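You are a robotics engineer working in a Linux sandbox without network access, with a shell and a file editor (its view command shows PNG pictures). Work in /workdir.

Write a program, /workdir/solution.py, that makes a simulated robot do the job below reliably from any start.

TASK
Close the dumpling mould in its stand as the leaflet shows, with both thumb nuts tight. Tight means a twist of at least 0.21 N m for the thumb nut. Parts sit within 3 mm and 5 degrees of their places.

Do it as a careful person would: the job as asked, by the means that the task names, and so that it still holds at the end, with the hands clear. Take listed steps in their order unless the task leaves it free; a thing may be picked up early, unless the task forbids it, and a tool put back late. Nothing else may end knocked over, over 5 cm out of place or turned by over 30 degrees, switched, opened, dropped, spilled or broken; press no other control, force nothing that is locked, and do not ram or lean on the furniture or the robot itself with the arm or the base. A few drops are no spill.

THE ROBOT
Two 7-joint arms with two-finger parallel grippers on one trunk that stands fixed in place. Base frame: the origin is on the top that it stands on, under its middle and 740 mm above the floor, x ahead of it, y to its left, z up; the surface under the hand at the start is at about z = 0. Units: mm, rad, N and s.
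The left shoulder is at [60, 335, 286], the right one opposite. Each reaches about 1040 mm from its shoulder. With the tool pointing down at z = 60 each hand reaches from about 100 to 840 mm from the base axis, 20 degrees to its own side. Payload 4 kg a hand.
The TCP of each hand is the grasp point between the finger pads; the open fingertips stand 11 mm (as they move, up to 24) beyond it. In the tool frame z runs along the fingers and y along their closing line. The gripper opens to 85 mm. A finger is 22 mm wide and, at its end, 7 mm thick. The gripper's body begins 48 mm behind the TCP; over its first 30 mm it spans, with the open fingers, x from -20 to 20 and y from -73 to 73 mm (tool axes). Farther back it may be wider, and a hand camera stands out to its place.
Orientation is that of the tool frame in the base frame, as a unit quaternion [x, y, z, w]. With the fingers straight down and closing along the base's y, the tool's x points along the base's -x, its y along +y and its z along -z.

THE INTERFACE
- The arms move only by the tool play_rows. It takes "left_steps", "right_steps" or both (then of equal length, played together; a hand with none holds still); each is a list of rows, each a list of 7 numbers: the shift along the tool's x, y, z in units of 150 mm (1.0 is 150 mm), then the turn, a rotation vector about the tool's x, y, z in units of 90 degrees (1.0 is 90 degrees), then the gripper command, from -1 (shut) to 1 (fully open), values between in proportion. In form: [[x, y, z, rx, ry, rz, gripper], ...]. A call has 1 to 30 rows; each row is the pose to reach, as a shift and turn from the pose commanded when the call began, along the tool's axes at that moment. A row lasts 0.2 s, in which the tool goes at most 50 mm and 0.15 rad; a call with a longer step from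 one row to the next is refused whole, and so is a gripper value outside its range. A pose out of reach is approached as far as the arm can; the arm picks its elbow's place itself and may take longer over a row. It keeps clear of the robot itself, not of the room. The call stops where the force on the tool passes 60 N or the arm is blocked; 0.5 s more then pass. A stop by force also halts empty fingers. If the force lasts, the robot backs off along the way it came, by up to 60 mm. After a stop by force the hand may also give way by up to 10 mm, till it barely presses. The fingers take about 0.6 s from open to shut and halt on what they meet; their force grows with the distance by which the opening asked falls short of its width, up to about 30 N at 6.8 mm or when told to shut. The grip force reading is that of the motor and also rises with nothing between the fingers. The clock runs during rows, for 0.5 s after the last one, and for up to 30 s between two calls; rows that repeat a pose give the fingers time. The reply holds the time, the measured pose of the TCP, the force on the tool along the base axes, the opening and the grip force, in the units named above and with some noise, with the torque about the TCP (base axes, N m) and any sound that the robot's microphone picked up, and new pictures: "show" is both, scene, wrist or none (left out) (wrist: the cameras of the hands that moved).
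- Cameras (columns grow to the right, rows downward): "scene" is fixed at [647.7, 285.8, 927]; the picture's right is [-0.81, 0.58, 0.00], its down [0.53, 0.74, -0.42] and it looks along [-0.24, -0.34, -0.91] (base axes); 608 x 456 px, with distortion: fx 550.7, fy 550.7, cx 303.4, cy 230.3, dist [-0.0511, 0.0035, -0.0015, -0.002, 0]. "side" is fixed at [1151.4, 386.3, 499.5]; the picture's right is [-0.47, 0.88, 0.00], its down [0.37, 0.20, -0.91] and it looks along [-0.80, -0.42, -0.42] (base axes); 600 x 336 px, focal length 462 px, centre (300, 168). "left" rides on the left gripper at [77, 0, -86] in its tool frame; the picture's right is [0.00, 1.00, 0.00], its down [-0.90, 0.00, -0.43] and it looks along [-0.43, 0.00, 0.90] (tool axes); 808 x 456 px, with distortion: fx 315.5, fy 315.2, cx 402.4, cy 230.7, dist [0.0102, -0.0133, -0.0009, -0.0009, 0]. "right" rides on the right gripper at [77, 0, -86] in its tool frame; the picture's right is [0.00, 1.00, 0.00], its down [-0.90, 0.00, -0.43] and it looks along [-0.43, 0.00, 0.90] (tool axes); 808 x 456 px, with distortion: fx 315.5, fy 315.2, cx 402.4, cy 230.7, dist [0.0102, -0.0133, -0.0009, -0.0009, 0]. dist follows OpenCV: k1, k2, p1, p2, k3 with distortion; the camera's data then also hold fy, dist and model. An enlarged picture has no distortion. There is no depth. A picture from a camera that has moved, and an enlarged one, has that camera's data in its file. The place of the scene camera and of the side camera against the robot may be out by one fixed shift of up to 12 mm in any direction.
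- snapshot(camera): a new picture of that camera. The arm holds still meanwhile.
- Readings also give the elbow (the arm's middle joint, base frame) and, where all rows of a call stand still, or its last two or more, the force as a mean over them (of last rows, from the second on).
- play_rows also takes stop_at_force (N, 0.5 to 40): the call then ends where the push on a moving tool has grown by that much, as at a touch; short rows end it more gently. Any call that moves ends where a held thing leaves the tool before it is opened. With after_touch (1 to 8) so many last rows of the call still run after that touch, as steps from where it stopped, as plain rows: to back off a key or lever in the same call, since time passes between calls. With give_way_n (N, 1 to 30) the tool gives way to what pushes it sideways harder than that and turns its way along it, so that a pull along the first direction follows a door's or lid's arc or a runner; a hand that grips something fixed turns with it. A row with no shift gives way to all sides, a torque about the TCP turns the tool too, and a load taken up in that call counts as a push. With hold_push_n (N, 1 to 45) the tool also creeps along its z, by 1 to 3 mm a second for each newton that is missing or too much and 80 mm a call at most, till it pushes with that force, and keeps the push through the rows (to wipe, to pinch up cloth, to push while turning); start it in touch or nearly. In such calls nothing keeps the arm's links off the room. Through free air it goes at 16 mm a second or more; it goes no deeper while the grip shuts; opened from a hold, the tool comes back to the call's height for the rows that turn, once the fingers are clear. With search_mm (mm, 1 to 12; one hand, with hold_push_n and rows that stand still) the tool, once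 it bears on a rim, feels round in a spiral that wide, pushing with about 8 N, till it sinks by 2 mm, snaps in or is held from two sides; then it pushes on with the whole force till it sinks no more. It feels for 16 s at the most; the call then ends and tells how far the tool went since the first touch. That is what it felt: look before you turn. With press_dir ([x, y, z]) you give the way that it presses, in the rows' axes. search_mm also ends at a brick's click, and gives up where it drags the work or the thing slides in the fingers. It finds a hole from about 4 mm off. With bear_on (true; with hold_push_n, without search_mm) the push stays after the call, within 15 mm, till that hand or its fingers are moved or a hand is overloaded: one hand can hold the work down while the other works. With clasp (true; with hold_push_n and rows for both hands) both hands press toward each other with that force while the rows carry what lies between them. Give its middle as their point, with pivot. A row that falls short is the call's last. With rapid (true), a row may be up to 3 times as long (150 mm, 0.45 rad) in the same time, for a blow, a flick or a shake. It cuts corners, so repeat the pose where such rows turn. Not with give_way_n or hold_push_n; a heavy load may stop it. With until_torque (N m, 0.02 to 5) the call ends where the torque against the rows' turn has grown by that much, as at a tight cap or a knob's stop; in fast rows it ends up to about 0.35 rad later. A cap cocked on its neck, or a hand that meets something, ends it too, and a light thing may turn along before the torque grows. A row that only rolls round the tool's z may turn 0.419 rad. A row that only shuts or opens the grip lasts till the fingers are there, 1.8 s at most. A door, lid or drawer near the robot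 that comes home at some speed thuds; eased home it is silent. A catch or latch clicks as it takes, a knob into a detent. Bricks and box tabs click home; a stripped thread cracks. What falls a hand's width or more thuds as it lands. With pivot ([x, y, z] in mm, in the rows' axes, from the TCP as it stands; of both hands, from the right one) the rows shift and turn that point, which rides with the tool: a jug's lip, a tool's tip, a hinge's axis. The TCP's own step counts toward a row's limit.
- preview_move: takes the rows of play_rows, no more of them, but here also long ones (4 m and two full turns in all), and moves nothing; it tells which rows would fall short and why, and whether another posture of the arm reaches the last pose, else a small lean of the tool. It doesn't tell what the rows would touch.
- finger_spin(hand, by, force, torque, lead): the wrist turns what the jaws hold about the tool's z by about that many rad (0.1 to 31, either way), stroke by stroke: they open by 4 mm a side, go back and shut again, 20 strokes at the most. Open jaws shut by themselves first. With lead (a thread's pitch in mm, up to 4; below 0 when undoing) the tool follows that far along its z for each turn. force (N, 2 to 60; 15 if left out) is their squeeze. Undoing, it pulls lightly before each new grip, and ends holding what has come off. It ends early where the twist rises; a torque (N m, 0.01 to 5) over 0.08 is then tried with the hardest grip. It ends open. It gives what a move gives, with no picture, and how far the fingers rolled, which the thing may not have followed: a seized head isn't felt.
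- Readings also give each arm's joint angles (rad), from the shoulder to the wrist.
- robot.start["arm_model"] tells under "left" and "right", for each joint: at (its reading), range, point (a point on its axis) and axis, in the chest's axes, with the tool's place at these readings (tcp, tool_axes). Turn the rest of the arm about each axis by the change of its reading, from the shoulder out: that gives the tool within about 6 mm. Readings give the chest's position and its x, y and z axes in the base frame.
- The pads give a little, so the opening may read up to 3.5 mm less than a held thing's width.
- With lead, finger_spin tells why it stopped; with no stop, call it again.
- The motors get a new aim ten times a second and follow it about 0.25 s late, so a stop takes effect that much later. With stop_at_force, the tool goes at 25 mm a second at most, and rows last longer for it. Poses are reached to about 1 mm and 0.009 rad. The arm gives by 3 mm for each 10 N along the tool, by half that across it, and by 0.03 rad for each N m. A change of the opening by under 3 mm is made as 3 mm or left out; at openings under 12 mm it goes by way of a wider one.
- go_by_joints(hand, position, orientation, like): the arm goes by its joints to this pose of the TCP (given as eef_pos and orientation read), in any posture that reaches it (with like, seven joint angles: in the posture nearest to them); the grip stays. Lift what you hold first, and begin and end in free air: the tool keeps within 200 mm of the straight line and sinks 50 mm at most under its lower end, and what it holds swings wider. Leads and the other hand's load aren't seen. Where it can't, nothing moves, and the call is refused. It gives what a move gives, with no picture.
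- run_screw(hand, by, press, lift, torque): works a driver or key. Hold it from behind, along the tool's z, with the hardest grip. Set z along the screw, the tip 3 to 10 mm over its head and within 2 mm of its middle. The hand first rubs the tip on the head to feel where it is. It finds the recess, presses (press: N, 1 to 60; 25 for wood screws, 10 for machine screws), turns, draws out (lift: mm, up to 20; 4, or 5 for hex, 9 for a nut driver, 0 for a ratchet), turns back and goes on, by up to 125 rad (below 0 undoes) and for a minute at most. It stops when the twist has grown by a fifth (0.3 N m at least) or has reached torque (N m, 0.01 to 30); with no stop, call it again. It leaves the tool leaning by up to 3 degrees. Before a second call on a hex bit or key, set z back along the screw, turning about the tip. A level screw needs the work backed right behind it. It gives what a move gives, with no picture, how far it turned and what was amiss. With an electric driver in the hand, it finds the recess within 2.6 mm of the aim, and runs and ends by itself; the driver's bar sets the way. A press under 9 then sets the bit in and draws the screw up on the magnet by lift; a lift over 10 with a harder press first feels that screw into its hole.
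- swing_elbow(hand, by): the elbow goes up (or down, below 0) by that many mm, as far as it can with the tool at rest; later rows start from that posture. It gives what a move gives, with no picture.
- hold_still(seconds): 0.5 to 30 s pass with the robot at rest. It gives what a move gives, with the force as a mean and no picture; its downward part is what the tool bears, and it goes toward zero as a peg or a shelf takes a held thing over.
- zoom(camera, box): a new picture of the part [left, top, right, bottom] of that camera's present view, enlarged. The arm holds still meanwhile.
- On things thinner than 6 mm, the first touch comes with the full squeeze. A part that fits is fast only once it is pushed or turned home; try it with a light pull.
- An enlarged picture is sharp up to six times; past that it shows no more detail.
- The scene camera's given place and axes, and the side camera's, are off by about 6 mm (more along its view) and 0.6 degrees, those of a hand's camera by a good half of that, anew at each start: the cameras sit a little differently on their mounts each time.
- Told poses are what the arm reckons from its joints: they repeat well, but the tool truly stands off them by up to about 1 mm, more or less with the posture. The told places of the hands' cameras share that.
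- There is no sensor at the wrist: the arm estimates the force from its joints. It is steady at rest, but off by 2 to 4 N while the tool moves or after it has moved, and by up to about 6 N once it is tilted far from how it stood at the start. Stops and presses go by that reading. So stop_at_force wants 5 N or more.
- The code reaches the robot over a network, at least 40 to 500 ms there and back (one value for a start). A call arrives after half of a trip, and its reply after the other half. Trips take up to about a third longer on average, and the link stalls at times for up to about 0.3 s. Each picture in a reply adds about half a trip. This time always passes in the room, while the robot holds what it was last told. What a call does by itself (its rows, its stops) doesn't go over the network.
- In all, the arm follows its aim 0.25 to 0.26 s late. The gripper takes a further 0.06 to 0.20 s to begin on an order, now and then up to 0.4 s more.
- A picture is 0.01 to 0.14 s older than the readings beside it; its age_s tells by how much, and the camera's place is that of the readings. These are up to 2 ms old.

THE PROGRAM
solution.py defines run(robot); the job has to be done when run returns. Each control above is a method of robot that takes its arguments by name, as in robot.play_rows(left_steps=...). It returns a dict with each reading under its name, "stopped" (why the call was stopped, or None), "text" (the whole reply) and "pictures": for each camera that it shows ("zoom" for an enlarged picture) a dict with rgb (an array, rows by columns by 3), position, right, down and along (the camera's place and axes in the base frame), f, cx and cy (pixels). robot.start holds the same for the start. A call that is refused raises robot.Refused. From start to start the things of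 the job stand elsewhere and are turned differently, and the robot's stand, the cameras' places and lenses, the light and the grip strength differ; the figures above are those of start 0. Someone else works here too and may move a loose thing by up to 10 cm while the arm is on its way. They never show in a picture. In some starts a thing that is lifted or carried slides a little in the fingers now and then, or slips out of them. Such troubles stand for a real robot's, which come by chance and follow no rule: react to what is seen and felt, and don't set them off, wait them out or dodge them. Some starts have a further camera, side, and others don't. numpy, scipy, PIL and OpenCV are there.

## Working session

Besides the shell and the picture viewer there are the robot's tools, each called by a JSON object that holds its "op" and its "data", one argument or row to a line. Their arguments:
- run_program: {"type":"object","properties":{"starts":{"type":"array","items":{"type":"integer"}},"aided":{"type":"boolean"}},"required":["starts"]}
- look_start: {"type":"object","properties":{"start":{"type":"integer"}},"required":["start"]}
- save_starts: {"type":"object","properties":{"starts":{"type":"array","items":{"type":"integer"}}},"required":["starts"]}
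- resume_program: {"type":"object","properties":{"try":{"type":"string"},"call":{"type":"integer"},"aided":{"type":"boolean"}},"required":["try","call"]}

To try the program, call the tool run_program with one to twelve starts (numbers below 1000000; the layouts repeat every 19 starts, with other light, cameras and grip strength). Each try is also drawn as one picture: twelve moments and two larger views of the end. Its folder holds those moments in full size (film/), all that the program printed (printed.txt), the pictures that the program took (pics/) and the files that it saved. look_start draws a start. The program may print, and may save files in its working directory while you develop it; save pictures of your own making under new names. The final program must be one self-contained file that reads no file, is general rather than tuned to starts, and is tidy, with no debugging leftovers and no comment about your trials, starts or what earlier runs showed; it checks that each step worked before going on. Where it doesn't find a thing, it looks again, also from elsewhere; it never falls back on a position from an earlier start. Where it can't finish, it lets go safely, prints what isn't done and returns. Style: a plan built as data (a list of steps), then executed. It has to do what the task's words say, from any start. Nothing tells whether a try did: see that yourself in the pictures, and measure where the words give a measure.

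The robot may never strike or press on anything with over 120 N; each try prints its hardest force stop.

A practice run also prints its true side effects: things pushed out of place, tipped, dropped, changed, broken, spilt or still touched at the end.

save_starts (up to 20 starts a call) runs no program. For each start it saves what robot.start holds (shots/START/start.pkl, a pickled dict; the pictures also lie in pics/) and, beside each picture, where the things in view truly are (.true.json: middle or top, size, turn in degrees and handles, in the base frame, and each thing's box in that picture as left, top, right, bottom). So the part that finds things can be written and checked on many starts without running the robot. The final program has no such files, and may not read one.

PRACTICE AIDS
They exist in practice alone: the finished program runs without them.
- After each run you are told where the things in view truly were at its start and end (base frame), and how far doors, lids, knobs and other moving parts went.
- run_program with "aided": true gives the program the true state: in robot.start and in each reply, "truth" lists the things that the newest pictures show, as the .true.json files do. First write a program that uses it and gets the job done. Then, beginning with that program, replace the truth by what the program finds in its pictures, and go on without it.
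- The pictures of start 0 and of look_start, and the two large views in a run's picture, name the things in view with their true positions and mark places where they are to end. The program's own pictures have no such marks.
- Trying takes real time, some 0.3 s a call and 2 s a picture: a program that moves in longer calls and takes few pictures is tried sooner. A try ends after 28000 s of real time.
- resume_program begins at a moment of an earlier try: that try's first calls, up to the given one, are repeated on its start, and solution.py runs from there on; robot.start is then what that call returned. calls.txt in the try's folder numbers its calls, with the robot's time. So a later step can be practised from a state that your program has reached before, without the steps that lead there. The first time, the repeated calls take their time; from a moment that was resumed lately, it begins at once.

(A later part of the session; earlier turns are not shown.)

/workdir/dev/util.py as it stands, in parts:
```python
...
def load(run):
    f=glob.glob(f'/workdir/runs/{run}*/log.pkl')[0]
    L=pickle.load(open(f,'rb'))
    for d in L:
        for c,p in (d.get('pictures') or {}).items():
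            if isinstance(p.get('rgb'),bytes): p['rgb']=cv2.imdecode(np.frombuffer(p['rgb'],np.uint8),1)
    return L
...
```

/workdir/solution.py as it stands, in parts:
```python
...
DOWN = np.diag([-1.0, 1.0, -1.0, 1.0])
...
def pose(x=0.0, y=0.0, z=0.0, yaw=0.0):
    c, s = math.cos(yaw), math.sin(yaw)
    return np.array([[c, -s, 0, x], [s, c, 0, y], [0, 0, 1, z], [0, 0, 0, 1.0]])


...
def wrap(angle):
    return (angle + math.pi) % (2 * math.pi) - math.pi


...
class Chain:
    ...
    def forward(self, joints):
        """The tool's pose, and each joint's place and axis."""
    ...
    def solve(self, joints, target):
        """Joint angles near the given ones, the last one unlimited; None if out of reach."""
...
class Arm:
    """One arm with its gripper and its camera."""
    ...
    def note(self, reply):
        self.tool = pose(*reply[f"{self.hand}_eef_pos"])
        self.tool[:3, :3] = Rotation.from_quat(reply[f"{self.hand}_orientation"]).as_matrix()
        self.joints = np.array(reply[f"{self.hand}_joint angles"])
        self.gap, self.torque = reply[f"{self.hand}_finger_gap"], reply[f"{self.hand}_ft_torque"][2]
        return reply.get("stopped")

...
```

```bash
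cd /workdir/dev; cat t_log.py; python3 - <<'E'
import pickle,numpy as np
for run,a,b in (('021_start1',91,100),('021_start17',41,48),('021_start0',104,107),('021_start0',294,302)):
    L=pickle.load(open(f'/workdir/runs/{run}/log.pkl','rb'))
    print('==',run)
    for d in L:
        if a<=d['n']<=b:
            s=d['state']; k=d['kw']
            print(d['n'],d['call'],len(k.get('right_steps',[])),s['right_eef_pos'],s['right_joint angles'],s['right_elbow'],s['right_force'], '| L',s['left_eef_pos'],s['left_elbow'],(d['text'] or '')[:200].replace('\n',' / '))
E
cat /workdir/runs/021_start17/calls.txt | sed -n 40,50p | cut -c1-400; ls /workdir/runs/021_start17 /workdir/runs/021_start17/film
```

```text
from t_fit import *
L=load(sys.argv[1]); a=int(sys.argv[2]); b=int(sys.argv[3])
for e in L:
    if a<=e['n']<=b:
        st=e['state']; hs=[h for h in('left','right') if h+'_steps' in e['kw'] or e['kw'].get('hand')==h]
        for h in hs:
            rows=e['kw'].get(h+'_steps')
            print(e['n'],st['t'],e['call'],h,len(rows) if rows else '',np.array(rows[-1])*[150,150,150,90,90,90,1] if rows else e['kw'],{k:v for k,v in e['kw'].items() if 'steps' not in k and rows},show(toolpose(st,h)@DOWN),'F',st[h+'_force'],'Tz',st[h+'_ft_torque'][2],'gap',st[h+'_finger_gap'],np.array(st[h+'_joint angles']),e['stopped'] or '')
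        if not hs: print(e['n'],e['call'],e['kw'])
== 021_start1
91 play_rows 6 [331.0, 185.5, 64.5] [1.588, 1.094, 0.065, 1.421, -2.061, -1.18, 0.688] [59.0, 44.0, 478.1] [1.9, -1.5, -0.2] | L [300.3, 520.1, 379.8] [51.9, 326.0, 707.0] 
92 play_rows 10 [331.5, 185.5, 35.7] [1.593, 1.159, 0.068, 1.4, -2.047, -1.171, 0.642] [57.0, 56.0, 453.9] [0.5, -1.0, 6.8] | L [300.2, 520.0, 379.8] [51.9, 326.0, 707.0] 
93 play_rows 1 [331.4, 185.4, 35.5] [1.593, 1.161, 0.07, 1.4, -2.046, -1.173, 0.641] [56.1, 56.1, 452.9] [1.7, 0.0, 1.5] | L [300.3, 520.1, 379.8] [51.9, 326.0, 707.0] 
94 play_rows 4 [327.6, 185.9, 37.3] [1.593, 1.152, 0.061, 1.4, -2.053, -1.175, 0.649] [56.9, 54.2, 457.0] [1.2, -0.1, 1.1] | L [300.3, 520.1, 379.8] [51.9, 326.0, 707.0] 
95 play_rows 1 [327.5, 185.8, 37.1] [1.593, 1.152, 0.061, 1.4, -2.053, -1.175, 0.649] [56.9, 54.2, 457.0] [1.1, 0.1, 1.1] | L [300.3, 520.1, 379.8] [51.9, 326.0, 707.0] 
96 play_rows 7 [327.5, 185.9, 144.7] [1.581, 0.949, 0.04, 1.429, -2.086, -1.265, 0.805] [61.9, 12.0, 530.9] [0.4, -1.2, 0.7] | L [300.3, 520.1, 379.8] [51.9, 326.0, 707.0] 
97 play_rows 21 [327.4, 186.0, 144.8] [1.583, 0.949, 0.04, 1.428, -2.086, -1.267, 0.805] [61.0, 12.1, 530.8] [0.3, -1.1, 0.7] | L [300.3, 520.1, 379.8] [51.9, 326.0, 707.0] 
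98 play_rows 21 [327.4, 186.0, 144.8] [1.583, 0.949, 0.04, 1.428, -2.086, -1.267, 0.805] [61.0, 12.1, 530.8] [0.4, -1.2, 0.7] | L [300.3, 520.1, 379.8] [51.9, 326.0, 707.0] 
99 play_rows 21 [327.4, 186.0, 144.8] [1.583, 0.949, 0.04, 1.428, -2.086, -1.267, 0.805] [61.0, 12.1, 530.8] [0.4, -1.2, 0.7] | L [300.3, 520.1, 379.8] [51.9, 326.0, 707.0] 
== 021_start17
41 play_rows 2 [210.3, 332.6, 145.4] [1.15, 1.169, -0.873, 0.606, 0.784, 1.557, 1.148] [225.0, 18.0, 454.9] [-0.2, 0.9, -0.4] | L [299.9, 519.7, 379.8] [-11.9, 486.0, 670.0] 
42 play_rows 2 [210.3, 332.6, 145.4] [1.15, 1.169, -0.873, 0.606, 0.784, 1.557, 1.148] [224.9, 19.2, 455.0] [-0.1, 0.8, -0.4] | L [299.9, 519.7, 379.8] [-11.9, 486.0, 670.0] 
43 snapshot 0 [210.3, 332.6, 145.4] [1.15, 1.169, -0.873, 0.606, 0.784, 1.557, 1.148] [224.9, 19.2, 455.0] [-0.1, 0.8, -0.4] | L [299.9, 519.7, 379.8] [-11.9, 486.0, 670.0] taken
44 play_rows 9 [210.3, 332.6, 145.4] [1.15, 1.169, -0.873, 0.606, 0.784, 1.557, 1.148] [224.9, 19.2, 455.0] [-0.1, 0.9, -0.5] | L [299.9, 519.7, 379.7] [-11.9, 486.0, 670.0] 
45 play_rows 4 [210.3, 332.6, 145.4] [1.15, 1.169, -0.873, 0.606, 0.784, 1.557, 1.148] [224.9, 19.2, 455.0] [-0.1, 0.7, -0.4] | L [299.9, 519.7, 379.7] [-11.9, 486.0, 670.0] 
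46 play_rows 4 [210.3, 332.6, 145.4] [1.15, 1.169, -0.873, 0.606, 0.784, 1.557, 1.148] [224.9, 19.2, 455.0] [-0.1, 0.8, -0.5] | L [299.9, 519.7, 379.7] [-11.9, 486.0, 670.0] 
47 play_rows 4 [210.3, 332.6, 145.4] [1.15, 1.169, -0.873, 0.606, 0.784, 1.557, 1.148] [224.9, 19.2, 455.0] [0.0, 0.7, -0.3] | L [299.9, 519.7, 379.7] [-11.9, 486.0, 670.0] 
48 play_rows 21 [209.5, 331.9, 145.0] [1.148, 1.166, -0.873, 0.613, 0.784, 1.553, 1.145] [225.1, 18.1, 455.9] [-1.0, -2.1, 0.4] | L [299.9, 519.7, 379.7] [-11.9, 486.0, 670.0] 
== 021_start0
104 snapshot 0 [350.0, 16.9, 145.2] [1.054, 0.518, 0.269, 1.745, -0.173, 0.897, -2.281] [168.9, -151.0, 650.9] [-0.5, 2.2, 2.1] | L [300.2, 520.2, 379.6] [50.3, 331.9, 707.0] taken
105 play_rows 21 [371.9, 52.1, 145.4] [0.799, 0.405, -0.141, 2.126, 0.716, 0.147, -0.763] [179.0, -215.0, 673.0] [-1.7, -1.0, 1.2] | L [300.2, 520.2, 379.6] [50.3, 331.9, 707.0] 
106 play_rows 21 [392.9, 69.9, 153.3] [-0.161, 1.349, -1.499, 1.522, 0.663, 1.073, 1.141] [461.9, -407.1, 383.9] [-1.0, 4.1, 1.5] | L [300.2, 520.2, 379.6] [50.3, 331.9, 707.0] t: 192.1 / left_eef_pos: [300.2, 520.2, 379.6] / left_orientation: [0.931, -0.365, -0.001, 0.001] / left_force: [-0.2, -0.7, 0.7] / left_ft_torque: [0.18, 0.0, 0.08] / left_finger_gap: 85.1 / left_finger_force: 0
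107 play_rows 12 [327.1, 98.7, 144.9] [0.396, 1.011, -1.286, 1.515, 0.984, 1.365, 1.138] [390.0, -202.9, 515.0] [1.9, 0.2, 2.6] | L [300.2, 520.2, 379.6] [50.3, 331.9, 707.0] 
== 021_start0
294 play_rows 4 [523.5, -140.1, 49.1] [0.094, 1.386, -0.119, 0.627, 2.766, -1.937, -0.571] [471.9, -296.9, 363.9] [0.1, 3.3, 4.1] | L [300.4, 519.9, 379.6] [50.1, 331.9, 707.1] 
295 snapshot 0 [523.5, -140.1, 49.1] [0.094, 1.386, -0.119, 0.627, 2.766, -1.937, -0.571] [471.9, -296.9, 363.9] [0.1, 3.3, 4.1] | L [300.4, 519.9, 379.6] [50.1, 331.9, 707.1] taken
296 snapshot 0 [523.5, -140.1, 49.1] [0.094, 1.386, -0.119, 0.627, 2.766, -1.937, -0.571] [471.9, -296.9, 363.9] [0.1, 3.3, 4.1] | L [300.4, 519.9, 379.6] [50.1, 331.9, 707.1] taken
297 play_rows 1 [523.4, -140.1, 49.2] [0.094, 1.386, -0.119, 0.627, 2.766, -1.937, -0.571] [471.9, -296.9, 363.9] [0.1, 3.3, 3.9] | L [300.4, 520.0, 379.6] [50.1, 331.9, 707.1] 
298 play_rows 6 [523.9, -139.9, 145.1] [0.089, 1.248, -0.141, 0.632, 2.744, -2.053, -0.648] [458.0, -300.0, 420.1] [0.5, 2.2, 4.0] | L [300.4, 519.9, 379.6] [50.1, 331.9, 707.1] 
299 play_rows 21 [280.2, 0.3, 145.3] [0.487, 0.302, -0.269, 2.388, 1.651, -0.265, -1.079] [172.0, -277.1, 688.0] [-1.5, 0.7, 2.0] | L [300.4, 520.0, 379.6] [50.1, 331.9, 707.1] 
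300 play_rows 20 [280.1, 0.5, 145.2] [2.035, 0.74, 1.471, 2.131, 2.206, -0.892, -3.058] [-59.0, -67.0, 592.1] [-0.1, -1.6, 3.3] | L [300.4, 520.0, 379.6] [50.1, 331.9, 707.1] 
301 play_rows 3 [280.2, 0.5, 145.1] [1.834, 0.817, 1.422, 1.944, 2.262, -1.215, -3.058] [-10.9, -27.1, 569.0] [-0.9, 0.8, 1.0] | L [300.4, 520.0, 379.7] [50.1, 331.9, 707.1] 
302 snapshot 0 [280.2, 0.5, 145.1] [1.834, 0.817, 1.422, 1.944, 2.262, -1.215, -3.058] [-10.9, -27.1, 569.0] [-0.9, 0.8, 1.0] | L [300.4, 520.0, 379.7] [50.1, 331.9, 707.1] taken
40 77.2 s play_rows
41 78.1 s play_rows
42 79.0 s play_rows
43 79.2 s snapshot
44 80.4 s play_rows
45 81.3 s play_rows
46 82.3 s play_rows
47 83.3 s play_rows
48 84.4 s play_rows
/workdir/runs/021_start17:
calls.txt
film
film.png
log.pkl
pics
printed.txt
solution.py
start.pkl
trace.txt

/workdir/runs/021_start17/film:
00_0s.png
01_0s.png
02_7s.png
03_13s.png
04_20s.png
05_36s.png
06_42s.png
07_55s.png
08_65s.png
09_72s.png
10_82s.png
11_84s.png
```

```bash
cd /workdir/dev; grep -l "preview_move\|go_by_joints\|swing_elbow" *.py; grep -h -i "preview\|go_by_joints" /workdir/runs/*/printed.txt | head; cat > exp10.py <<'E'

# ---- experiment
import pickle
np.set_printoptions(suppress=True,precision=2,linewidth=200)
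def run(robot):
    L=pickle.load(open('/workdir/runs/021_start17/log.pkl','rb'))
    S=pickle.load(open('/workdir/runs/021_start17/start.pkl','rb'))
    def brief(r):
        print('   ',{k:v for k,v in r.items() if k.startswith('right') and k[6:] in('eef_pos','joint angles','elbow')},r.get('t'),[k for k in r if not k.startswith(('left','right','chest'))])
        print('   ',[l for l in r['text'].split('\n') if not l.startswith(('left_','right_','chest','t:'))])
    kw=[d for d in L if d['n']==44][0]['kw']
    print(np.array(kw['right_steps'])*[150,150,150,90,90,90,1])
    r=robot.preview_move(**kw); print(r)
    r=robot.play_rows(**kw); brief(r)
    for n in (45,48):
        kw=[d for d in L if d['n']==n][0]['kw']
        print(np.array(kw['right_steps'])[[0,-1]]*[150,150,150,90,90,90,1])
        r=robot.preview_move(**kw); print(r)
    for rows in ([[0,0,-.3,0,0,0,1]],[[.3,0,0,0,0,0,1]],[[-.3,0,0,0,0,0,1]],[[0,.3,0,0,0,0,1]],[[0,-.3,0,0,0,0,1]],[[0,0,0,0,0,.3,1]],[[0,0,0,0,0,-.3,1]],[[0,-2,0,0,0,0,1],[-1,-3,0,0,0,0,1]]):
        print(rows,robot.preview_move(right_steps=rows)['text'])
    r=robot.go_by_joints(hand='right',position=[420,-180,346],orientation=[0,1,0,0],like=S['right_joint angles']); brief(r)
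    r=robot.swing_elbow(hand='right',by=-60); brief(r)
    r=robot.swing_elbow(hand='right',by=200); brief(r)
E
cat src/1*.py exp10.py > ../solution.py
```

```text
exp3.py
```

{"op": "resume_program", "data": {
  "try": "021_start17",
  "call": 43,
  "aided": true
}}

```text
start 17: the program ran to its end; ended at 92 s after 15 calls; force stops 0; side effects: none; picture: runs/022_start17/film.png
truly, at the start (base frame, mm): mould stand middle [303.0, 141.0, 41.0], turned -7.0 degrees; pink mould half middle [254.0, 318.0, 26.0], turned -131.0 degrees; blue mould half middle [430.0, -96.0, 26.0], turned 160.0 degrees; funnel plate middle [430.0, 338.0, 16.0], turned 107.0 degrees; thumb nut middle [507.0, -1.0, 9.0], turned 72.0 degrees; thumb nut middle [298.0, 22.0, 9.0], turned -133.0 degrees; leaflet middle [662.0, 221.0, 133.0], turned -93.0 degrees
truly, at the end (base frame, mm): mould stand middle [303.0, 141.0, 41.0], turned -7.0 degrees; pink mould half middle [269.0, 315.0, 26.0], turned -50.0 degrees; blue mould half middle [430.0, -96.0, 26.0], turned 160.0 degrees; funnel plate middle [430.0, 338.0, 16.0], turned 107.0 degrees; thumb nut middle [507.0, -1.0, 9.0], turned 72.0 degrees; thumb nut middle [298.0, 22.0, 9.0], turned -133.0 degrees
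.0, 17.0]}, {'name': 'thumb nut', 'centre': [298.0, 22.0, 9.0], 'size': [30.0, 30.0, 17.0], 'yaw': -133.0, 'tilt': 0, 'foot_top_z': [0.0, 17.0]}], 'pictures': {}}
[[0, 0, -0.3, 0, 0, 0, 1]] right hand would fall short: row 1 (row 1: the arm would meet the other arm; short by 44.0 mm and 0.0 rad; no clear posture reaches the last pose from here; it does with the tool turned by [0.244, 0.105, 0.0] rad about the base axes)
[[0.3, 0, 0, 0, 0, 0, 1]] right hand would fall short: row 1 (row 1: the arm would meet the other arm; short by 45.0 mm and 0.0 rad; no clear posture reaches the last pose from here; it does with the tool turned by [0.192, 0.489, 0.0] rad about the base axes)
[[-0.3, 0, 0, 0, 0, 0, 1]] every row is in reach
[[0, 0.3, 0, 0, 0, 0, 1]] right hand would fall short: row 1 (row 1: joint 4 at its end (1 is at the shoulder); short by 8.0 mm and 0.0 rad; no clear posture reaches the last pose from here; it does with the tool turned by [0.244, 0.105, 0.0] rad about the base axes)
[[0, -0.3, 0, 0, 0, 0, 1]] right hand would fall short: row 1 (row 1: the arm would meet the other arm; short by 45.0 mm and 0.0 rad; no clear posture reaches the last pose from here; it does with the tool turned by [0.105, 0.244, 0.0] rad about the base axes)
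[[0, 0, 0, 0, 0, 0.3, 1]] every row is in reach
[[0, 0, 0, 0, 0, -0.3, 1]] right hand would fall short: row 1 (row 1: the arm would meet the other arm; short by 0.0 mm and 0.471 rad; no clear posture reaches the last pose from here; it does with the tool turned by [0.175, 0.192, 0.0] rad about the base axes)
[[0, -2, 0, 0, 0, 0, 1], [-1, -3, 0, 0, 0, 0, 1]] right hand would fall short: row 1, 2 (row 1: the arm would meet the other arm; short by 300.0 mm and 0.0 rad; another posture of the arm reaches the last pose)
    {'right_eef_pos': [419.8, -180.1, 345.8], 'right_joint angles': [-0.265, 0.288, -0.878, 1.504, 0.22, 1.45, 2.519], 'right_elbow': [168.9, -368.2, 691.0]} 87.5 ['stopped', 'text', 't', 'truth', 'pictures']
    []
    {'right_eef_pos': [420.2, -179.8, 345.8], 'right_joint angles': [-0.492, 0.634, -1.592, 1.497, 0.634, 1.639, 2.084], 'right_elbow': [269.0, -455.9, 629.2]} 89.8 ['stopped', 'text', 't', 'truth', 'pictures']
    []
    {'right_eef_pos': [420.3, -180.2, 345.9], 'right_joint angles': [-0.232, 0.279, -0.831, 1.503, 0.206, 1.45, 2.538], 'right_elbow': [167.0, -363.1, 692.1]} 92.2 ['stopped', 'text', 't', 'truth', 'pictures']
    ['right hand out of reach, approached as far as the arm can: row 1']
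```

```bash
cut -c1-420 /workdir/runs/022_start17/printed.txt | head -40; python3 - <<'E'
import pickle,numpy as np
np.set_printoptions(suppress=True,precision=3,linewidth=200)
S=pickle.load(open('/workdir/runs/021_start17/start.pkl','rb'))
m=S['arm_model']['right']
for k,v in m.items(): print(k,np.array(v))
print(S['chest position'])
E
```

```text
[[ -4.12  -7.47   0.05  -0.    -0.    -7.7    0.65]
 [ -8.23 -14.94   0.1   -0.    -0.   -15.41   0.65]
 [-12.35 -22.41   0.15  -0.    -0.   -23.11   0.65]
 [-16.46 -29.88   0.2   -0.    -0.   -30.82   0.65]
 [-20.58 -37.35   0.25  -0.    -0.   -38.52   0.65]
 [-24.69 -44.82   0.3   -0.    -0.   -46.22   0.65]
 [-28.81 -52.29   0.35  -0.    -0.   -53.93   0.65]
 [-32.93 -59.76   0.4   -0.    -0.   -61.63   0.65]
 [-32.93 -59.76   0.4   -0.    -0.   -61.63   0.65]]
{'stopped': None, 'text': 'right hand would fall short: row 1, 2, 3, 4, 5, 6, 7, 8, 9 (row 1: the arm would meet the other arm; short by 9.0 mm and 0.14 rad; another posture of the arm reaches the last pose)', 'right hand would fall short': 'row 1, 2, 3, 4, 5, 6, 7, 8, 9 (row 1: the arm would meet the other arm; short by 9.0 mm and 0.14 rad; another posture of the arm reaches the last pose)', 'truth': [{'name': 'moul
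    {'right_eef_pos': [210.5, 332.8, 145.3], 'right_joint angles': [1.15, 1.169, -0.873, 0.606, 0.784, 1.557, 1.148], 'right_elbow': [224.8, 19.2, 454.9]} 80.5 ['stopped', 'text', 't', 'truth', 'pictures']
    ['right hand out of reach, approached as far as the arm can: row 1 (row 1: the arm would meet the other arm; short by 9.0 mm and 0.14 rad)', "right joints allow a turn about the tool's z of: [4.363, 0.0]"]
[[  0.     0.     0.13   0.     0.    -7.46   0.65]
 [  0.     0.     0.4    0.     0.   -22.37   0.65]]
{'stopped': None, 'text': 'right hand would fall short: row 1, 2, 3, 4 (row 1: the arm would meet the other arm; short by 0.0 mm and 0.122 rad; no clear posture reaches the last pose from here; it does with the tool turned by [0.192, 0.192, 0.0] rad about the base axes)', 'right hand would fall short': 'row 1, 2, 3, 4 (row 1: the arm would meet the other arm; short by 0.0 mm and 0.122 rad; no clear posture reaches th
[[ -17.72  -32.79  -10.2     0.      0.      4.99    0.65]
 [-372.04 -688.69 -214.2     0.      0.    104.71    0.65]]
{'stopped': None, 'text': 'right hand would fall short: row 1, 2, 3, 4, 5, 6, 7, 8, 9, 10, 11, 12, 13, 14, 15, 16, 17, 18, 19, 20, 21 (row 1: the arm would meet the other arm; short by 37.0 mm and 0.087 rad; another posture of the arm reaches the last pose)', 'right hand would fall short': 'row 1, 2, 3, 4, 5, 6, 7, 8, 9, 10, 11, 12, 13, 14, 15, 16, 17, 18, 19, 20, 21 (row 1: the arm would meet the other arm; short by
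[[0, 0, -0.3, 0, 0, 0, 1]] right hand would fall short: row 1 (row 1: the arm would meet the other arm; short by 44.0 mm and 0.0 rad; no clear posture reaches the last pose from here; it does with the tool turned by [0.244, 0.105, 0.0] rad about the base axes)
[[0.3, 0, 0, 0, 0, 0, 1]] right hand would fall short: row 1 (row 1: the arm would meet the other arm; short by 45.0 mm and 0.0 rad; no clear posture reaches the last pose from here; it does with the tool turned by [0.192, 0.489, 0.0] rad about the base axes)
[[-0.3, 0, 0, 0, 0, 0, 1]] every row is in reach
[[0, 0.3, 0, 0, 0, 0, 1]] right hand would fall short: row 1 (row 1: joint 4 at its end (1 is at the shoulder); short by 8.0 mm and 0.0 rad; no clear posture reaches the last pose from here; it does with the tool turned by [0.244, 0.105, 0.0] rad about the base axes)
[[0, -0.3, 0, 0, 0, 0, 1]] right hand would fall short: row 1 (row 1: the arm would meet the other arm; short by 45.0 mm and 0.0 rad; no clear posture reaches the last pose from here; it does with the tool turned by [0.105, 0.244, 0.0] rad about the base axes)
[[0, 0, 0, 0, 0, 0.3, 1]] every row is in reach
[[0, 0, 0, 0, 0, -0.3, 1]] right hand would fall short: row 1 (row 1: the arm would meet the other arm; short by 0.0 mm and 0.471 rad; no clear posture reaches the last pose from here; it does with the tool turned by [0.175, 0.192, 0.0] rad about the base axes)
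[[0, -2, 0, 0, 0, 0, 1], [-1, -3, 0, 0, 0, 0, 1]] right hand would fall short: row 1, 2 (row 1: the arm would meet the other arm; short by 300.0 mm and 0.0 rad; another posture of the arm reaches the last pose)
    {'right_eef_pos': [419.8, -180.1, 345.8], 'right_joint angles': [-0.265, 0.288, -0.878, 1.504, 0.22, 1.45, 2.519], 'right_elbow': [168.9, -368.2, 691.0]} 87.5 ['stopped', 'text', 't', 'truth', 'pictures']
    []
    {'right_eef_pos': [420.2, -179.8, 345.8], 'right_joint angles': [-0.492, 0.634, -1.592, 1.497, 0.634, 1.639, 2.084], 'right_elbow': [269.0, -455.9, 629.2]} 89.8 ['stopped', 'text', 't', 'truth', 'pictures']
    []
    {'right_eef_pos': [420.3, -180.2, 345.9], 'right_joint angles': [-0.232, 0.279, -0.831, 1.503, 0.206, 1.45, 2.538], 'right_elbow': [167.0, -363.1, 692.1]} 92.2 ['stopped', 'text', 't', 'truth', 'pictures']
    ['right hand out of reach, approached as far as the arm can: row 1']
at [-0.224  0.333 -0.868  1.55   0.258  1.378  2.475]
range [[-3.054  3.054]
 [-2.199  2.199]
 [-3.054  3.054]
 [ 0.035  2.531]
 [-3.054  3.054]
 [-2.042  2.042]
 [-3.054  3.054]]
point [[  60.  -330.  -128.3]
 [  58.8 -335.2    0. ]
 [ 124.4 -356.7  198.9]
 [ 187.8 -366.9  399.3]
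 [ 345.1 -235.5  361. ]
 [ 426.7 -171.1  340.7]
 [ 426.8 -171.1  173.2]]
axis [[ 0.     0.     1.   ]
 [ 0.222  0.975  0.   ]
 [-0.318  0.072 -0.945]
 [-0.559  0.79   0.249]
 [-0.772 -0.607  0.192]
 [-0.618  0.786 -0.002]
 [-0.001  0.001  1.   ]]
slides [False False False False False False False]
tcp [ 426.9 -171.3   31.2]
tool_axes [[-1.    -0.    -0.001]
 [-0.     1.    -0.001]
 [ 0.001 -0.001 -1.   ]]
[-0.1, 0.3, 285.8]
```

View /workdir/runs/021_start17/film/11_84s.png

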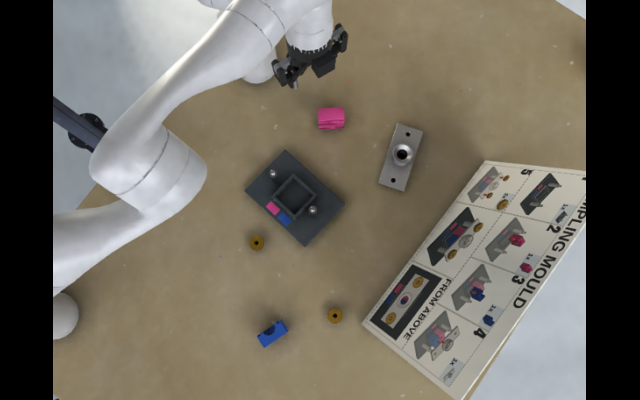

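```bash
cd /workdir/dev; python3 - <<'E'
import cv2,numpy as np,glob
f=sorted(glob.glob('/workdir/shots/*/pics/*side.png'))[:4]
ims=[cv2.resize(cv2.imread(x),None,fx=1.3,fy=1.3) for x in f]
cv2.imwrite('/workdir/pics/a.png',np.vstack([np.hstack(ims[:2]),np.hstack(ims[2:4])])); print(f)
E
```

```text
['/workdir/shots/0/pics/000_side.png', '/workdir/shots/1/pics/000_side.png', '/workdir/shots/10/pics/000_side.png', '/workdir/shots/100/pics/000_side.png']
```

View /workdir/pics/a.png

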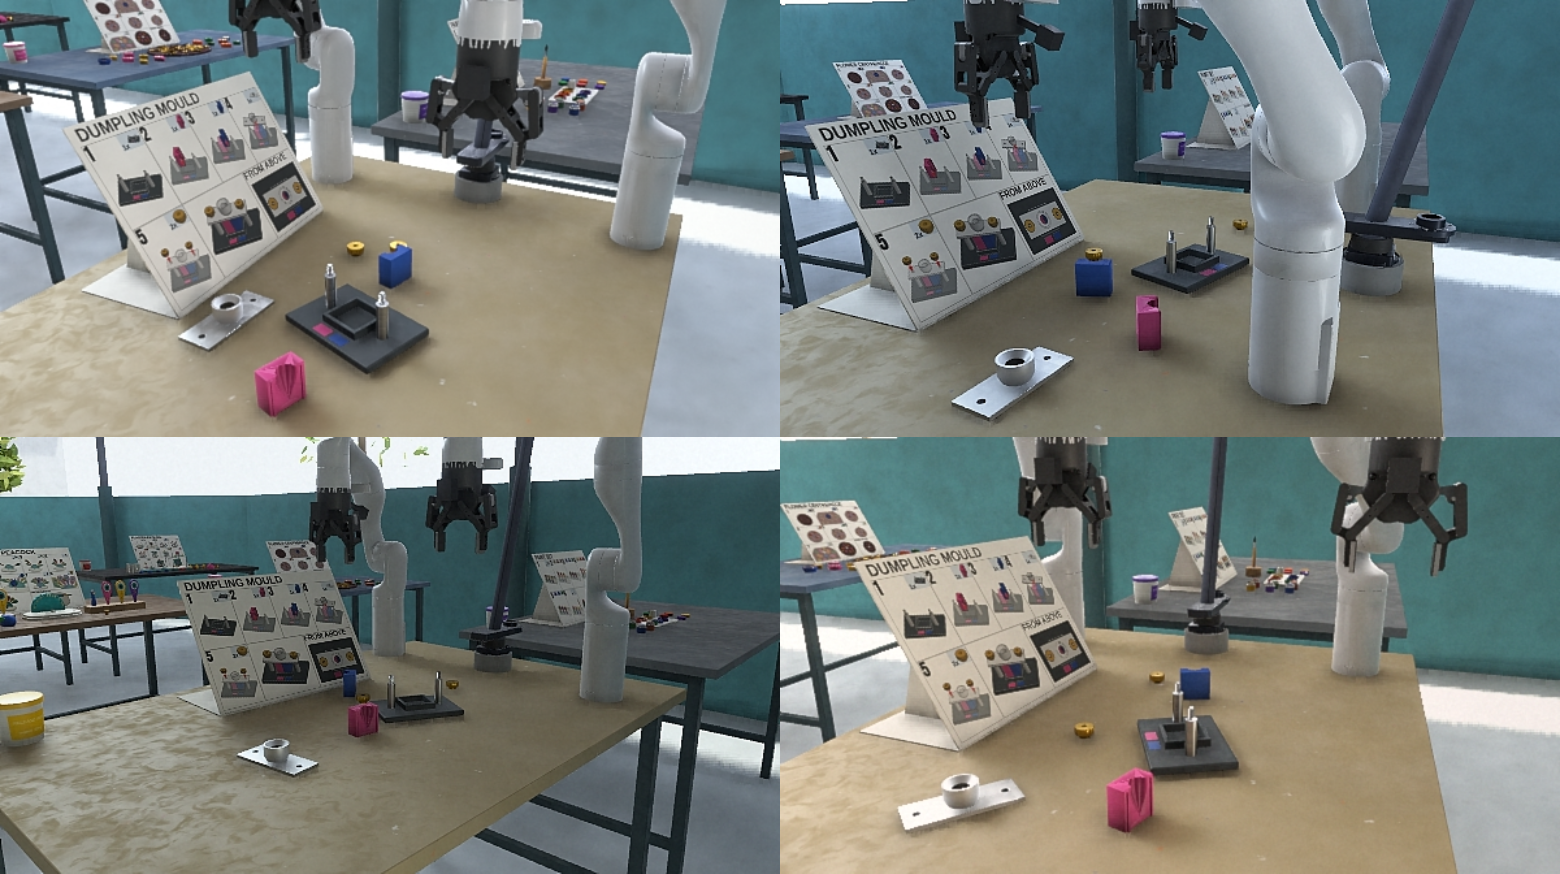

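```bash
cd /workdir/dev; cat t_fit.py util.py; python3 - <<'E'
import pickle,cv2,numpy as np
L=pickle.load(open('/workdir/runs/021_start0/log.pkl','rb'))
D={d['n']:d for d in L}
ims=[]
for n in (227,229,251,253,256,261,214,216,219):
    d=D[n]; p=list(d['pictures'].values())[0]
    im=cv2.imdecode(np.frombuffer(p['rgb'],np.uint8),1)[:,:,::-1]
    print(n,[(x['centre'],x['tilt']) for x in d['truth'] if x['name']=='thumb nut'])
    ims.append(cv2.putText(np.ascontiguousarray(cv2.resize(im[80:400,240:560],None,fx=1.6,fy=1.6)),str(n),(5,25),0,1,(0,0,255),2))
cv2.imwrite('/workdir/pics/a.png',np.vstack([np.hstack(ims[i:i+3]) for i in (0,3,6)]))
E
```

```text
import time,sys
src=''.join(open(f'src/{n}').read() for n in ('1_geometry.py','2_shapes.py','3_vision.py')); exec(src)
from util import *
np.set_printoptions(suppress=True,precision=2,linewidth=200)
def toolpose(st,h='left'):
    T=pose(*st[h+'_eef_pos']); T[:3,:3]=Rotation.from_quat(st[h+'_orientation']).as_matrix(); return T
def mkview(P,tag,mount=None,h='left'):
    p,st=P[tag]; return View(p,mount,[Body(toolpose(st,h),gripper(st[h+'_finger_gap']))])
def draw(view,items,k=2,crop=None,known=()):
    im=cv2.resize(view.rgb.astype('u1'),None,fx=k,fy=k,interpolation=cv2.INTER_CUBIC)
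    allp=[]
    for shape,f in items:
        e=shape.edges(apply(inv(f.frame),view.eye)); X=apply(f.frame,e[:,:3])
        s=view.sees(X,[*known]+([] if shape.colour else [body(shape,f.frame)]))
        px=view.project(X[s]); allp.append(px)
        for u in px: cv2.circle(im,tuple(((u+.5)*k-.5).round().astype(int)),1,(255,0,0),-1)
        if f.matches is not None:
            for u in f.matches[1]: cv2.circle(im,tuple(((u+.5)*k-.5).round().astype(int)),1,(0,255,0),-1)
    if crop:
        c=(np.vstack(allp).min(0)+np.vstack(allp).max(0))/2*k
        x=int(np.clip(c[0]-crop[0]/2,0,im.shape[1]-crop[0])); y=int(np.clip(c[1]-crop[1]/2,0,im.shape[0]-crop[1]))
        im=im[y:y+crop[1],x:x+crop[0]]
    return im
def show(F): return np.r_[F[:3,3],yaw_of(F)/DEG,tilt_of(F)/DEG]
FLAT=(6,6,.3,.002,.002,.1)
def cal(P,tags,around,verbose=True):
    S=[]
    for t in tags:
        v=mkview(P,t); t0=time.time()
        sc,g=search(STAND,[v],around,50,2.5)[0]; t1=time.time()
        f=fit(STAND,v,g,(6,6,4,.01,.01,.1),reach=6); m=marks_agree(v,f.frame)
        if m<0: f=fit(STAND,v,f.frame@pose(yaw=math.pi),(6,6,4,.01,.01,.1),reach=2)
        if verbose: print(t,'%.2f'%sc,show(g),show(f.frame),'q %.2f n %d marks %.2f  t %.2f %.2f'%(f.quality,f.count,m,t1-t0,time.time()-t1))
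        S.append((v,f))
    m,F,rms=calibrate(S); print('mount',m[:3],m[3:]/DEG,'stand',show(F),rms)
    return m,F,S
if __name__=='__main__':
    for run,around,n in (('003',(545,20),7),('004',(426,44),4)):
        P=pics(load(run))
        m,F,S=cal(P,[f'stand{i}' for i in range(1,n)]+(['stand0'] if run=='004' else []),around)
        mz,Fz,Sz=cal(P,[f'standz{i}' for i in range(1,n)]+(['standz0'] if run=='004' else []),around,False)
        for sub in itertools.combinations(range(min(4,len(S))),3):
            m3,F3,r=calibrate([S[i] for i in sub]); print('   ',sub,m3[:3],m3[3:]/DEG,show(F3))
        for sub in itertools.combinations(range(min(4,len(S))),2):
            m3,F3,r=calibrate([S[i] for i in sub]); print('   ',sub,m3[:3],m3[3:]/DEG,show(F3))
        for t in P:
            if t.startswith('stand'):
                v=mkview(P,t,m); f=fit(STAND,v,F@pose(2,-2,0,.02),FLAT); print('  ',t,show(inv(F)@f.frame),'%.2f'%f.quality,f.count)
        if run=='004': mont([draw(v,[(STAND,f)],2,(800,600)) for v,f in S],'a',2)
def mount_of(run,hand):
    import re,glob
    m=re.findall(r'calibrate\('+hand+r'\) -> None \[(.*?)\] \[(.*?)\] \[(.*?)\]',open(glob.glob(f'/workdir/runs/{run}*/trace.txt')[0]).read())[-1]
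    s=np.array(m[2].split(),float)
    return np.r_[np.array(m[0].split(),float),np.array(m[1].split(),float)*DEG], pose(s[0],s[1],0,s[3]*DEG)
import pickle, cv2, numpy as np, glob
def load(run):
    f=glob.glob(f'/workdir/runs/{run}*/log.pkl')[0]
    L=pickle.load(open(f,'rb'))
    for d in L:
        for c,p in (d.get('pictures') or {}).items():
            if isinstance(p.get('rgb'),bytes): p['rgb']=cv2.imdecode(np.frombuffer(p['rgb'],np.uint8),1)
    return L
def pics(L): return {d['tag']:(list(d['pictures'].values())[0],d['state']) for d in L if d.get('tag') and d.get('pictures')}
def mont(ims,out,cols=2,scale=1,labels=None):
    ims=[np.ascontiguousarray(i[:,:,::-1]) for i in ims]
    if labels:
        for i,l in zip(ims,labels): cv2.putText(i,str(l),(5,22),0,0.7,(0,0,255),2)
    h=max(i.shape[0] for i in ims); w=max(i.shape[1] for i in ims)
    ims=[cv2.copyMakeBorder(i,0,h-i.shape[0],0,w-i.shape[1],0) for i in ims]
    while len(ims)%cols: ims.append(np.zeros_like(ims[0]))
    m=np.vstack([np.hstack(ims[k:k+cols]) for k in range(0,len(ims),cols)])
    if scale!=1: m=cv2.resize(m,None,fx=scale,fy=scale,interpolation=cv2.INTER_AREA if scale<1 else cv2.INTER_CUBIC)
    cv2.imwrite('/workdir/pics/'+out+'.png',m)
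227 [([423.0, -18.0, 9.0], 180), ([318.0, -29.0, 9.0], 0)]
229 [([423.0, -18.0, 9.0], 180), ([318.0, -29.0, 9.0], 0)]
251 [([428.0, -40.0, 9.0], 180), ([318.0, -29.0, 9.0], 0)]
253 [([428.0, -40.0, 9.0], 180), ([318.0, -29.0, 9.0], 0)]
256 [([428.0, -40.0, 9.0], 180), ([318.0, -29.0, 9.0], 0)]
261 [([532.0, -32.0, 108.0], 180), ([318.0, -29.0, 9.0], 0)]
214 [([355.0, -93.0, 9.0], 0), ([318.0, -29.0, 9.0], 0)]
216 [([355.0, -93.0, 9.0], 0), ([318.0, -29.0, 9.0], 0)]
219 [([355.0, -93.0, 9.0], 0), ([318.0, -29.0, 9.0], 0)]
```

View /workdir/pics/a.png

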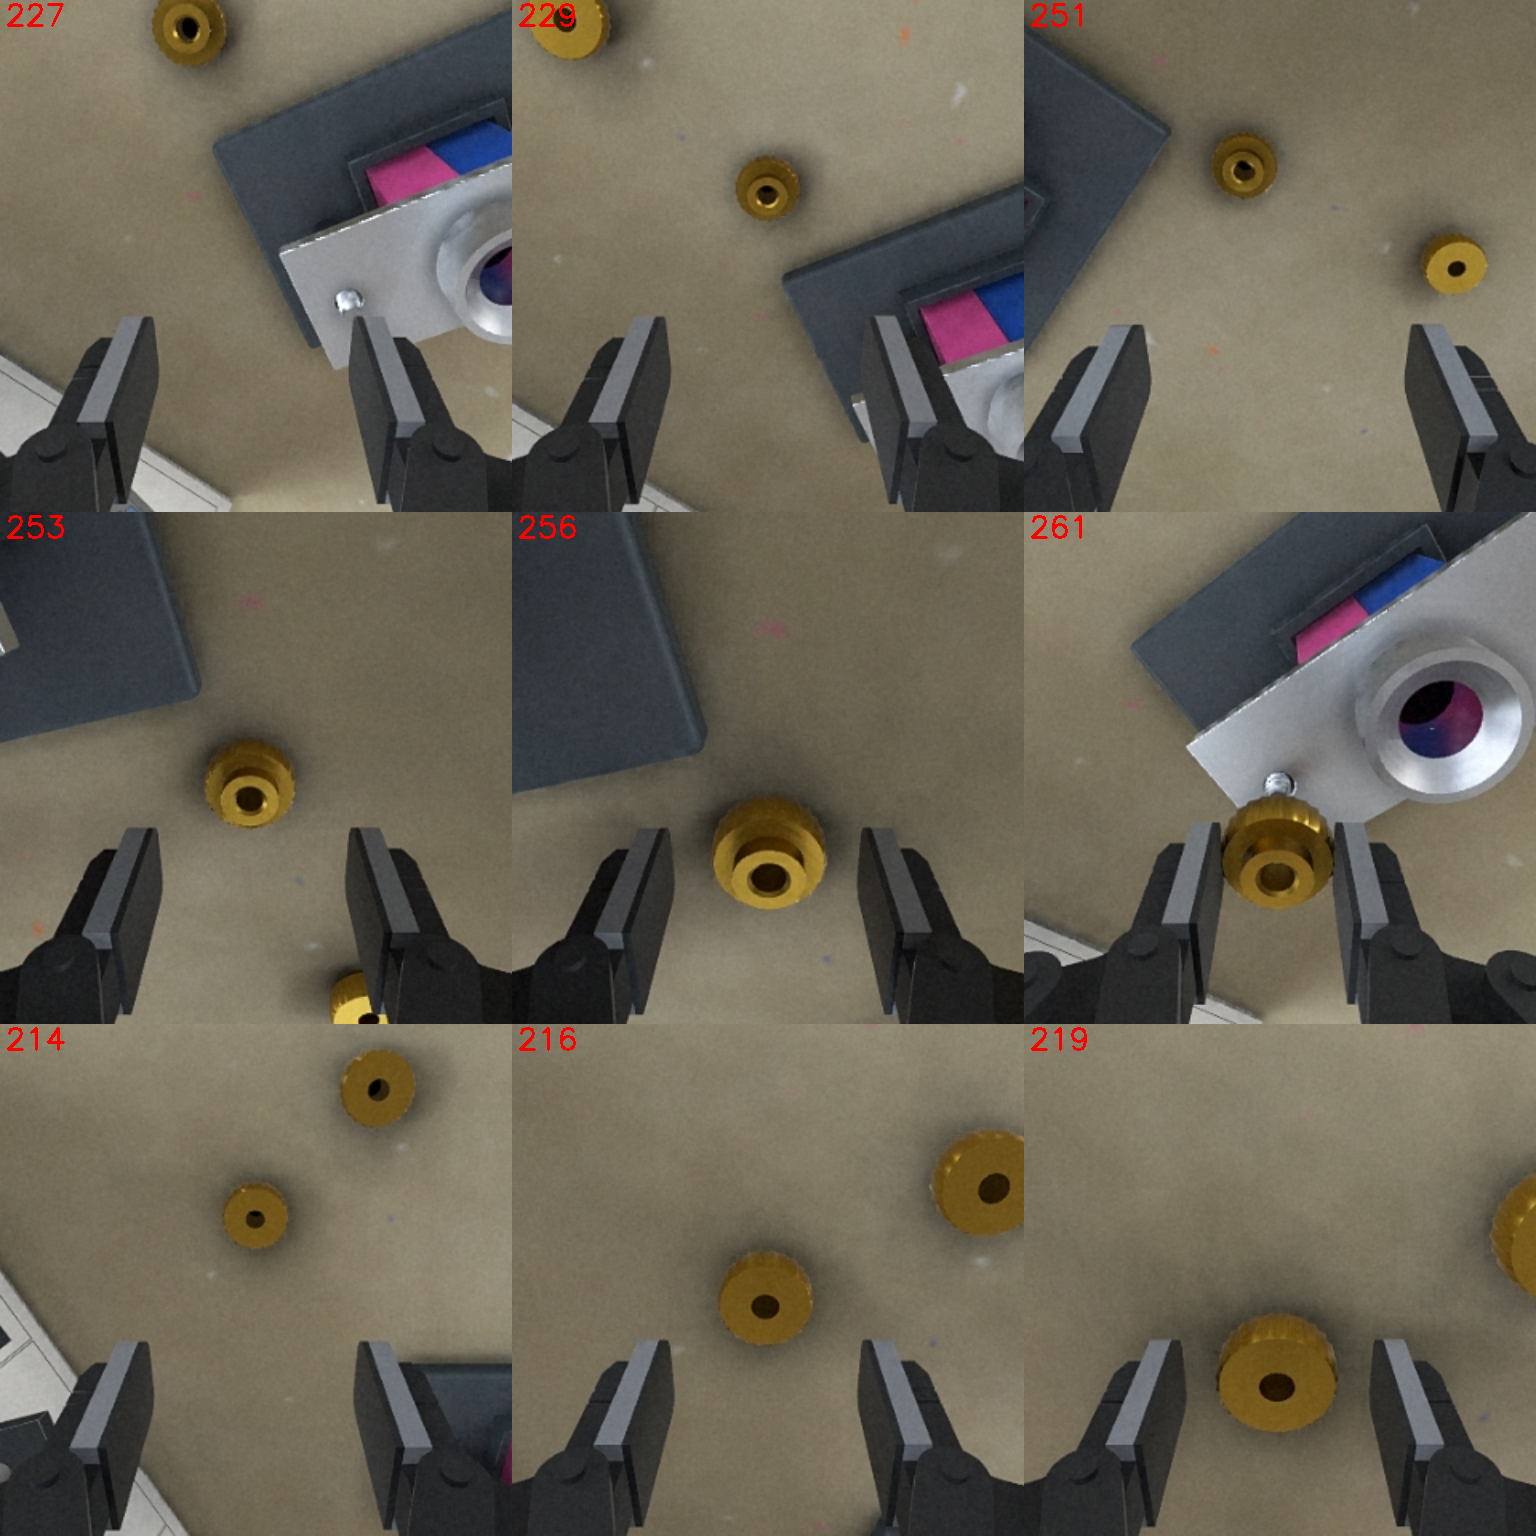

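```bash
cd /workdir/dev; cat > exp10.py <<'E'

# ---- experiment
import pickle
np.set_printoptions(suppress=True,precision=2,linewidth=200)
def run(robot):
    def brief(r):
        print('   ',{k:v for k,v in r.items() if k.startswith('left') and k[5:] in('eef_pos','joint angles','elbow')},r.get('t'),[l for l in r['text'].split('\n') if not l.startswith(('left_','right_','chest','t:'))])
    arm=Arm(robot,'left'); ch=arm.chain
    q=arm.joints.copy()
    goal=pose(450,200,330,0)@DOWN
    j=ch.solve(q,goal); f=j.copy(); f[4]=wrap(f[4]+math.pi); f[5]=-f[5]; f[6]=wrap(f[6]+math.pi)
    for like in (f,j):
        print('from',arm.joints,'to',like)
        print(np.array([ch.forward(x)[0][:3,3] for x in np.linspace(arm.joints,like,7)]))
        try:
            r=robot.go_by_joints(hand='left',position=goal[:3,3].tolist(),orientation=Rotation.from_matrix(goal[:3,:3]).as_quat().tolist(),like=like.tolist()); brief(r); arm.note(r)
        except robot.Refused as e: print('refused',e)
E
cat src/[1-4]*.py exp10.py > ../solution.py
```

```text
(no output)
```

{"op": "run_program", "data": {
  "starts": [0],
  "aided": true
}}

```text
start 0: the program ran to its end; ended at 28 s after 2 calls; force stops 0; side effects: none; picture: runs/023_start0/film.png
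truly, at the start (base frame, mm): mould stand middle [545.0, 20.0, 41.0], turned 73.0 degrees; pink mould half middle [711.0, 18.0, 26.0], turned 73.0 degrees; blue mould half middle [402.0, 8.0, 26.0], turned -103.0 degrees; funnel plate middle [613.0, -150.0, 16.0], turned 179.0 degrees; thumb nut middle [355.0, -93.0, 9.0], turned -91.0 degrees; thumb nut middle [318.0, -29.0, 9.0], turned 61.0 degrees; leaflet middle [444.0, -324.0, 133.0], turned -176.0 degrees
truly, at the end (base frame, mm): mould stand middle [545.0, 20.0, 41.0], turned 73.0 degrees; pink mould half middle [711.0, 18.0, 26.0], turned 73.0 degrees; blue mould half middle [402.0, 8.0, 26.0], turned -103.0 degrees; funnel plate middle [613.0, -150.0, 16.0], turned 179.0 degrees; thumb nut middle [355.0, -93.0, 9.0], turned -91.0 degrees; thumb nut middle [318.0, -29.0, 9.0], turned 61.0 degrees; leaflet middle [444.0, -324.0, 133.0], turned -176.0 degrees
from [-0.04  0.41 -0.69  1.66  0.28  1.18  2.42] to [-0.18  0.31 -0.69  1.49 -2.94 -1.41 -0.52]
[[435.61 146.46 244.99]
 [490.1  -20.92 318.65]
 [604.96 -62.06 445.25]
 [709.27  32.3  512.67]
 [724.18 169.17 470.59]
 [623.68 236.57 373.09]
 [450.27 200.79 329.83]]
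    {'left_eef_pos': [450.3, 199.9, 330.0], 'left_joint angles': [-0.164, 0.312, -0.67, 1.484, -2.946, -1.415, -0.515], 'left_elbow': [182.8, 357.0, 687.1]} 11.7 []
from [-0.16  0.31 -0.67  1.48 -2.95 -1.42 -0.52] to [-0.18  0.31 -0.69  1.49  0.2   1.41  2.63]
[[450.14 200.03 329.84]
 [638.72 237.43 396.78]
 [737.79 177.35 526.93]
 [716.48  49.41 591.05]
 [617.84 -34.78 526.9 ]
 [515.26  19.16 396.72]
 [449.99 200.08 329.72]]
    {'left_eef_pos': [450.3, 199.7, 329.9], 'left_joint angles': [-0.185, 0.316, -0.695, 1.485, 0.201, 1.412, 2.625], 'left_elbow': [182.9, 360.0, 686.8]} 27.5 []
```

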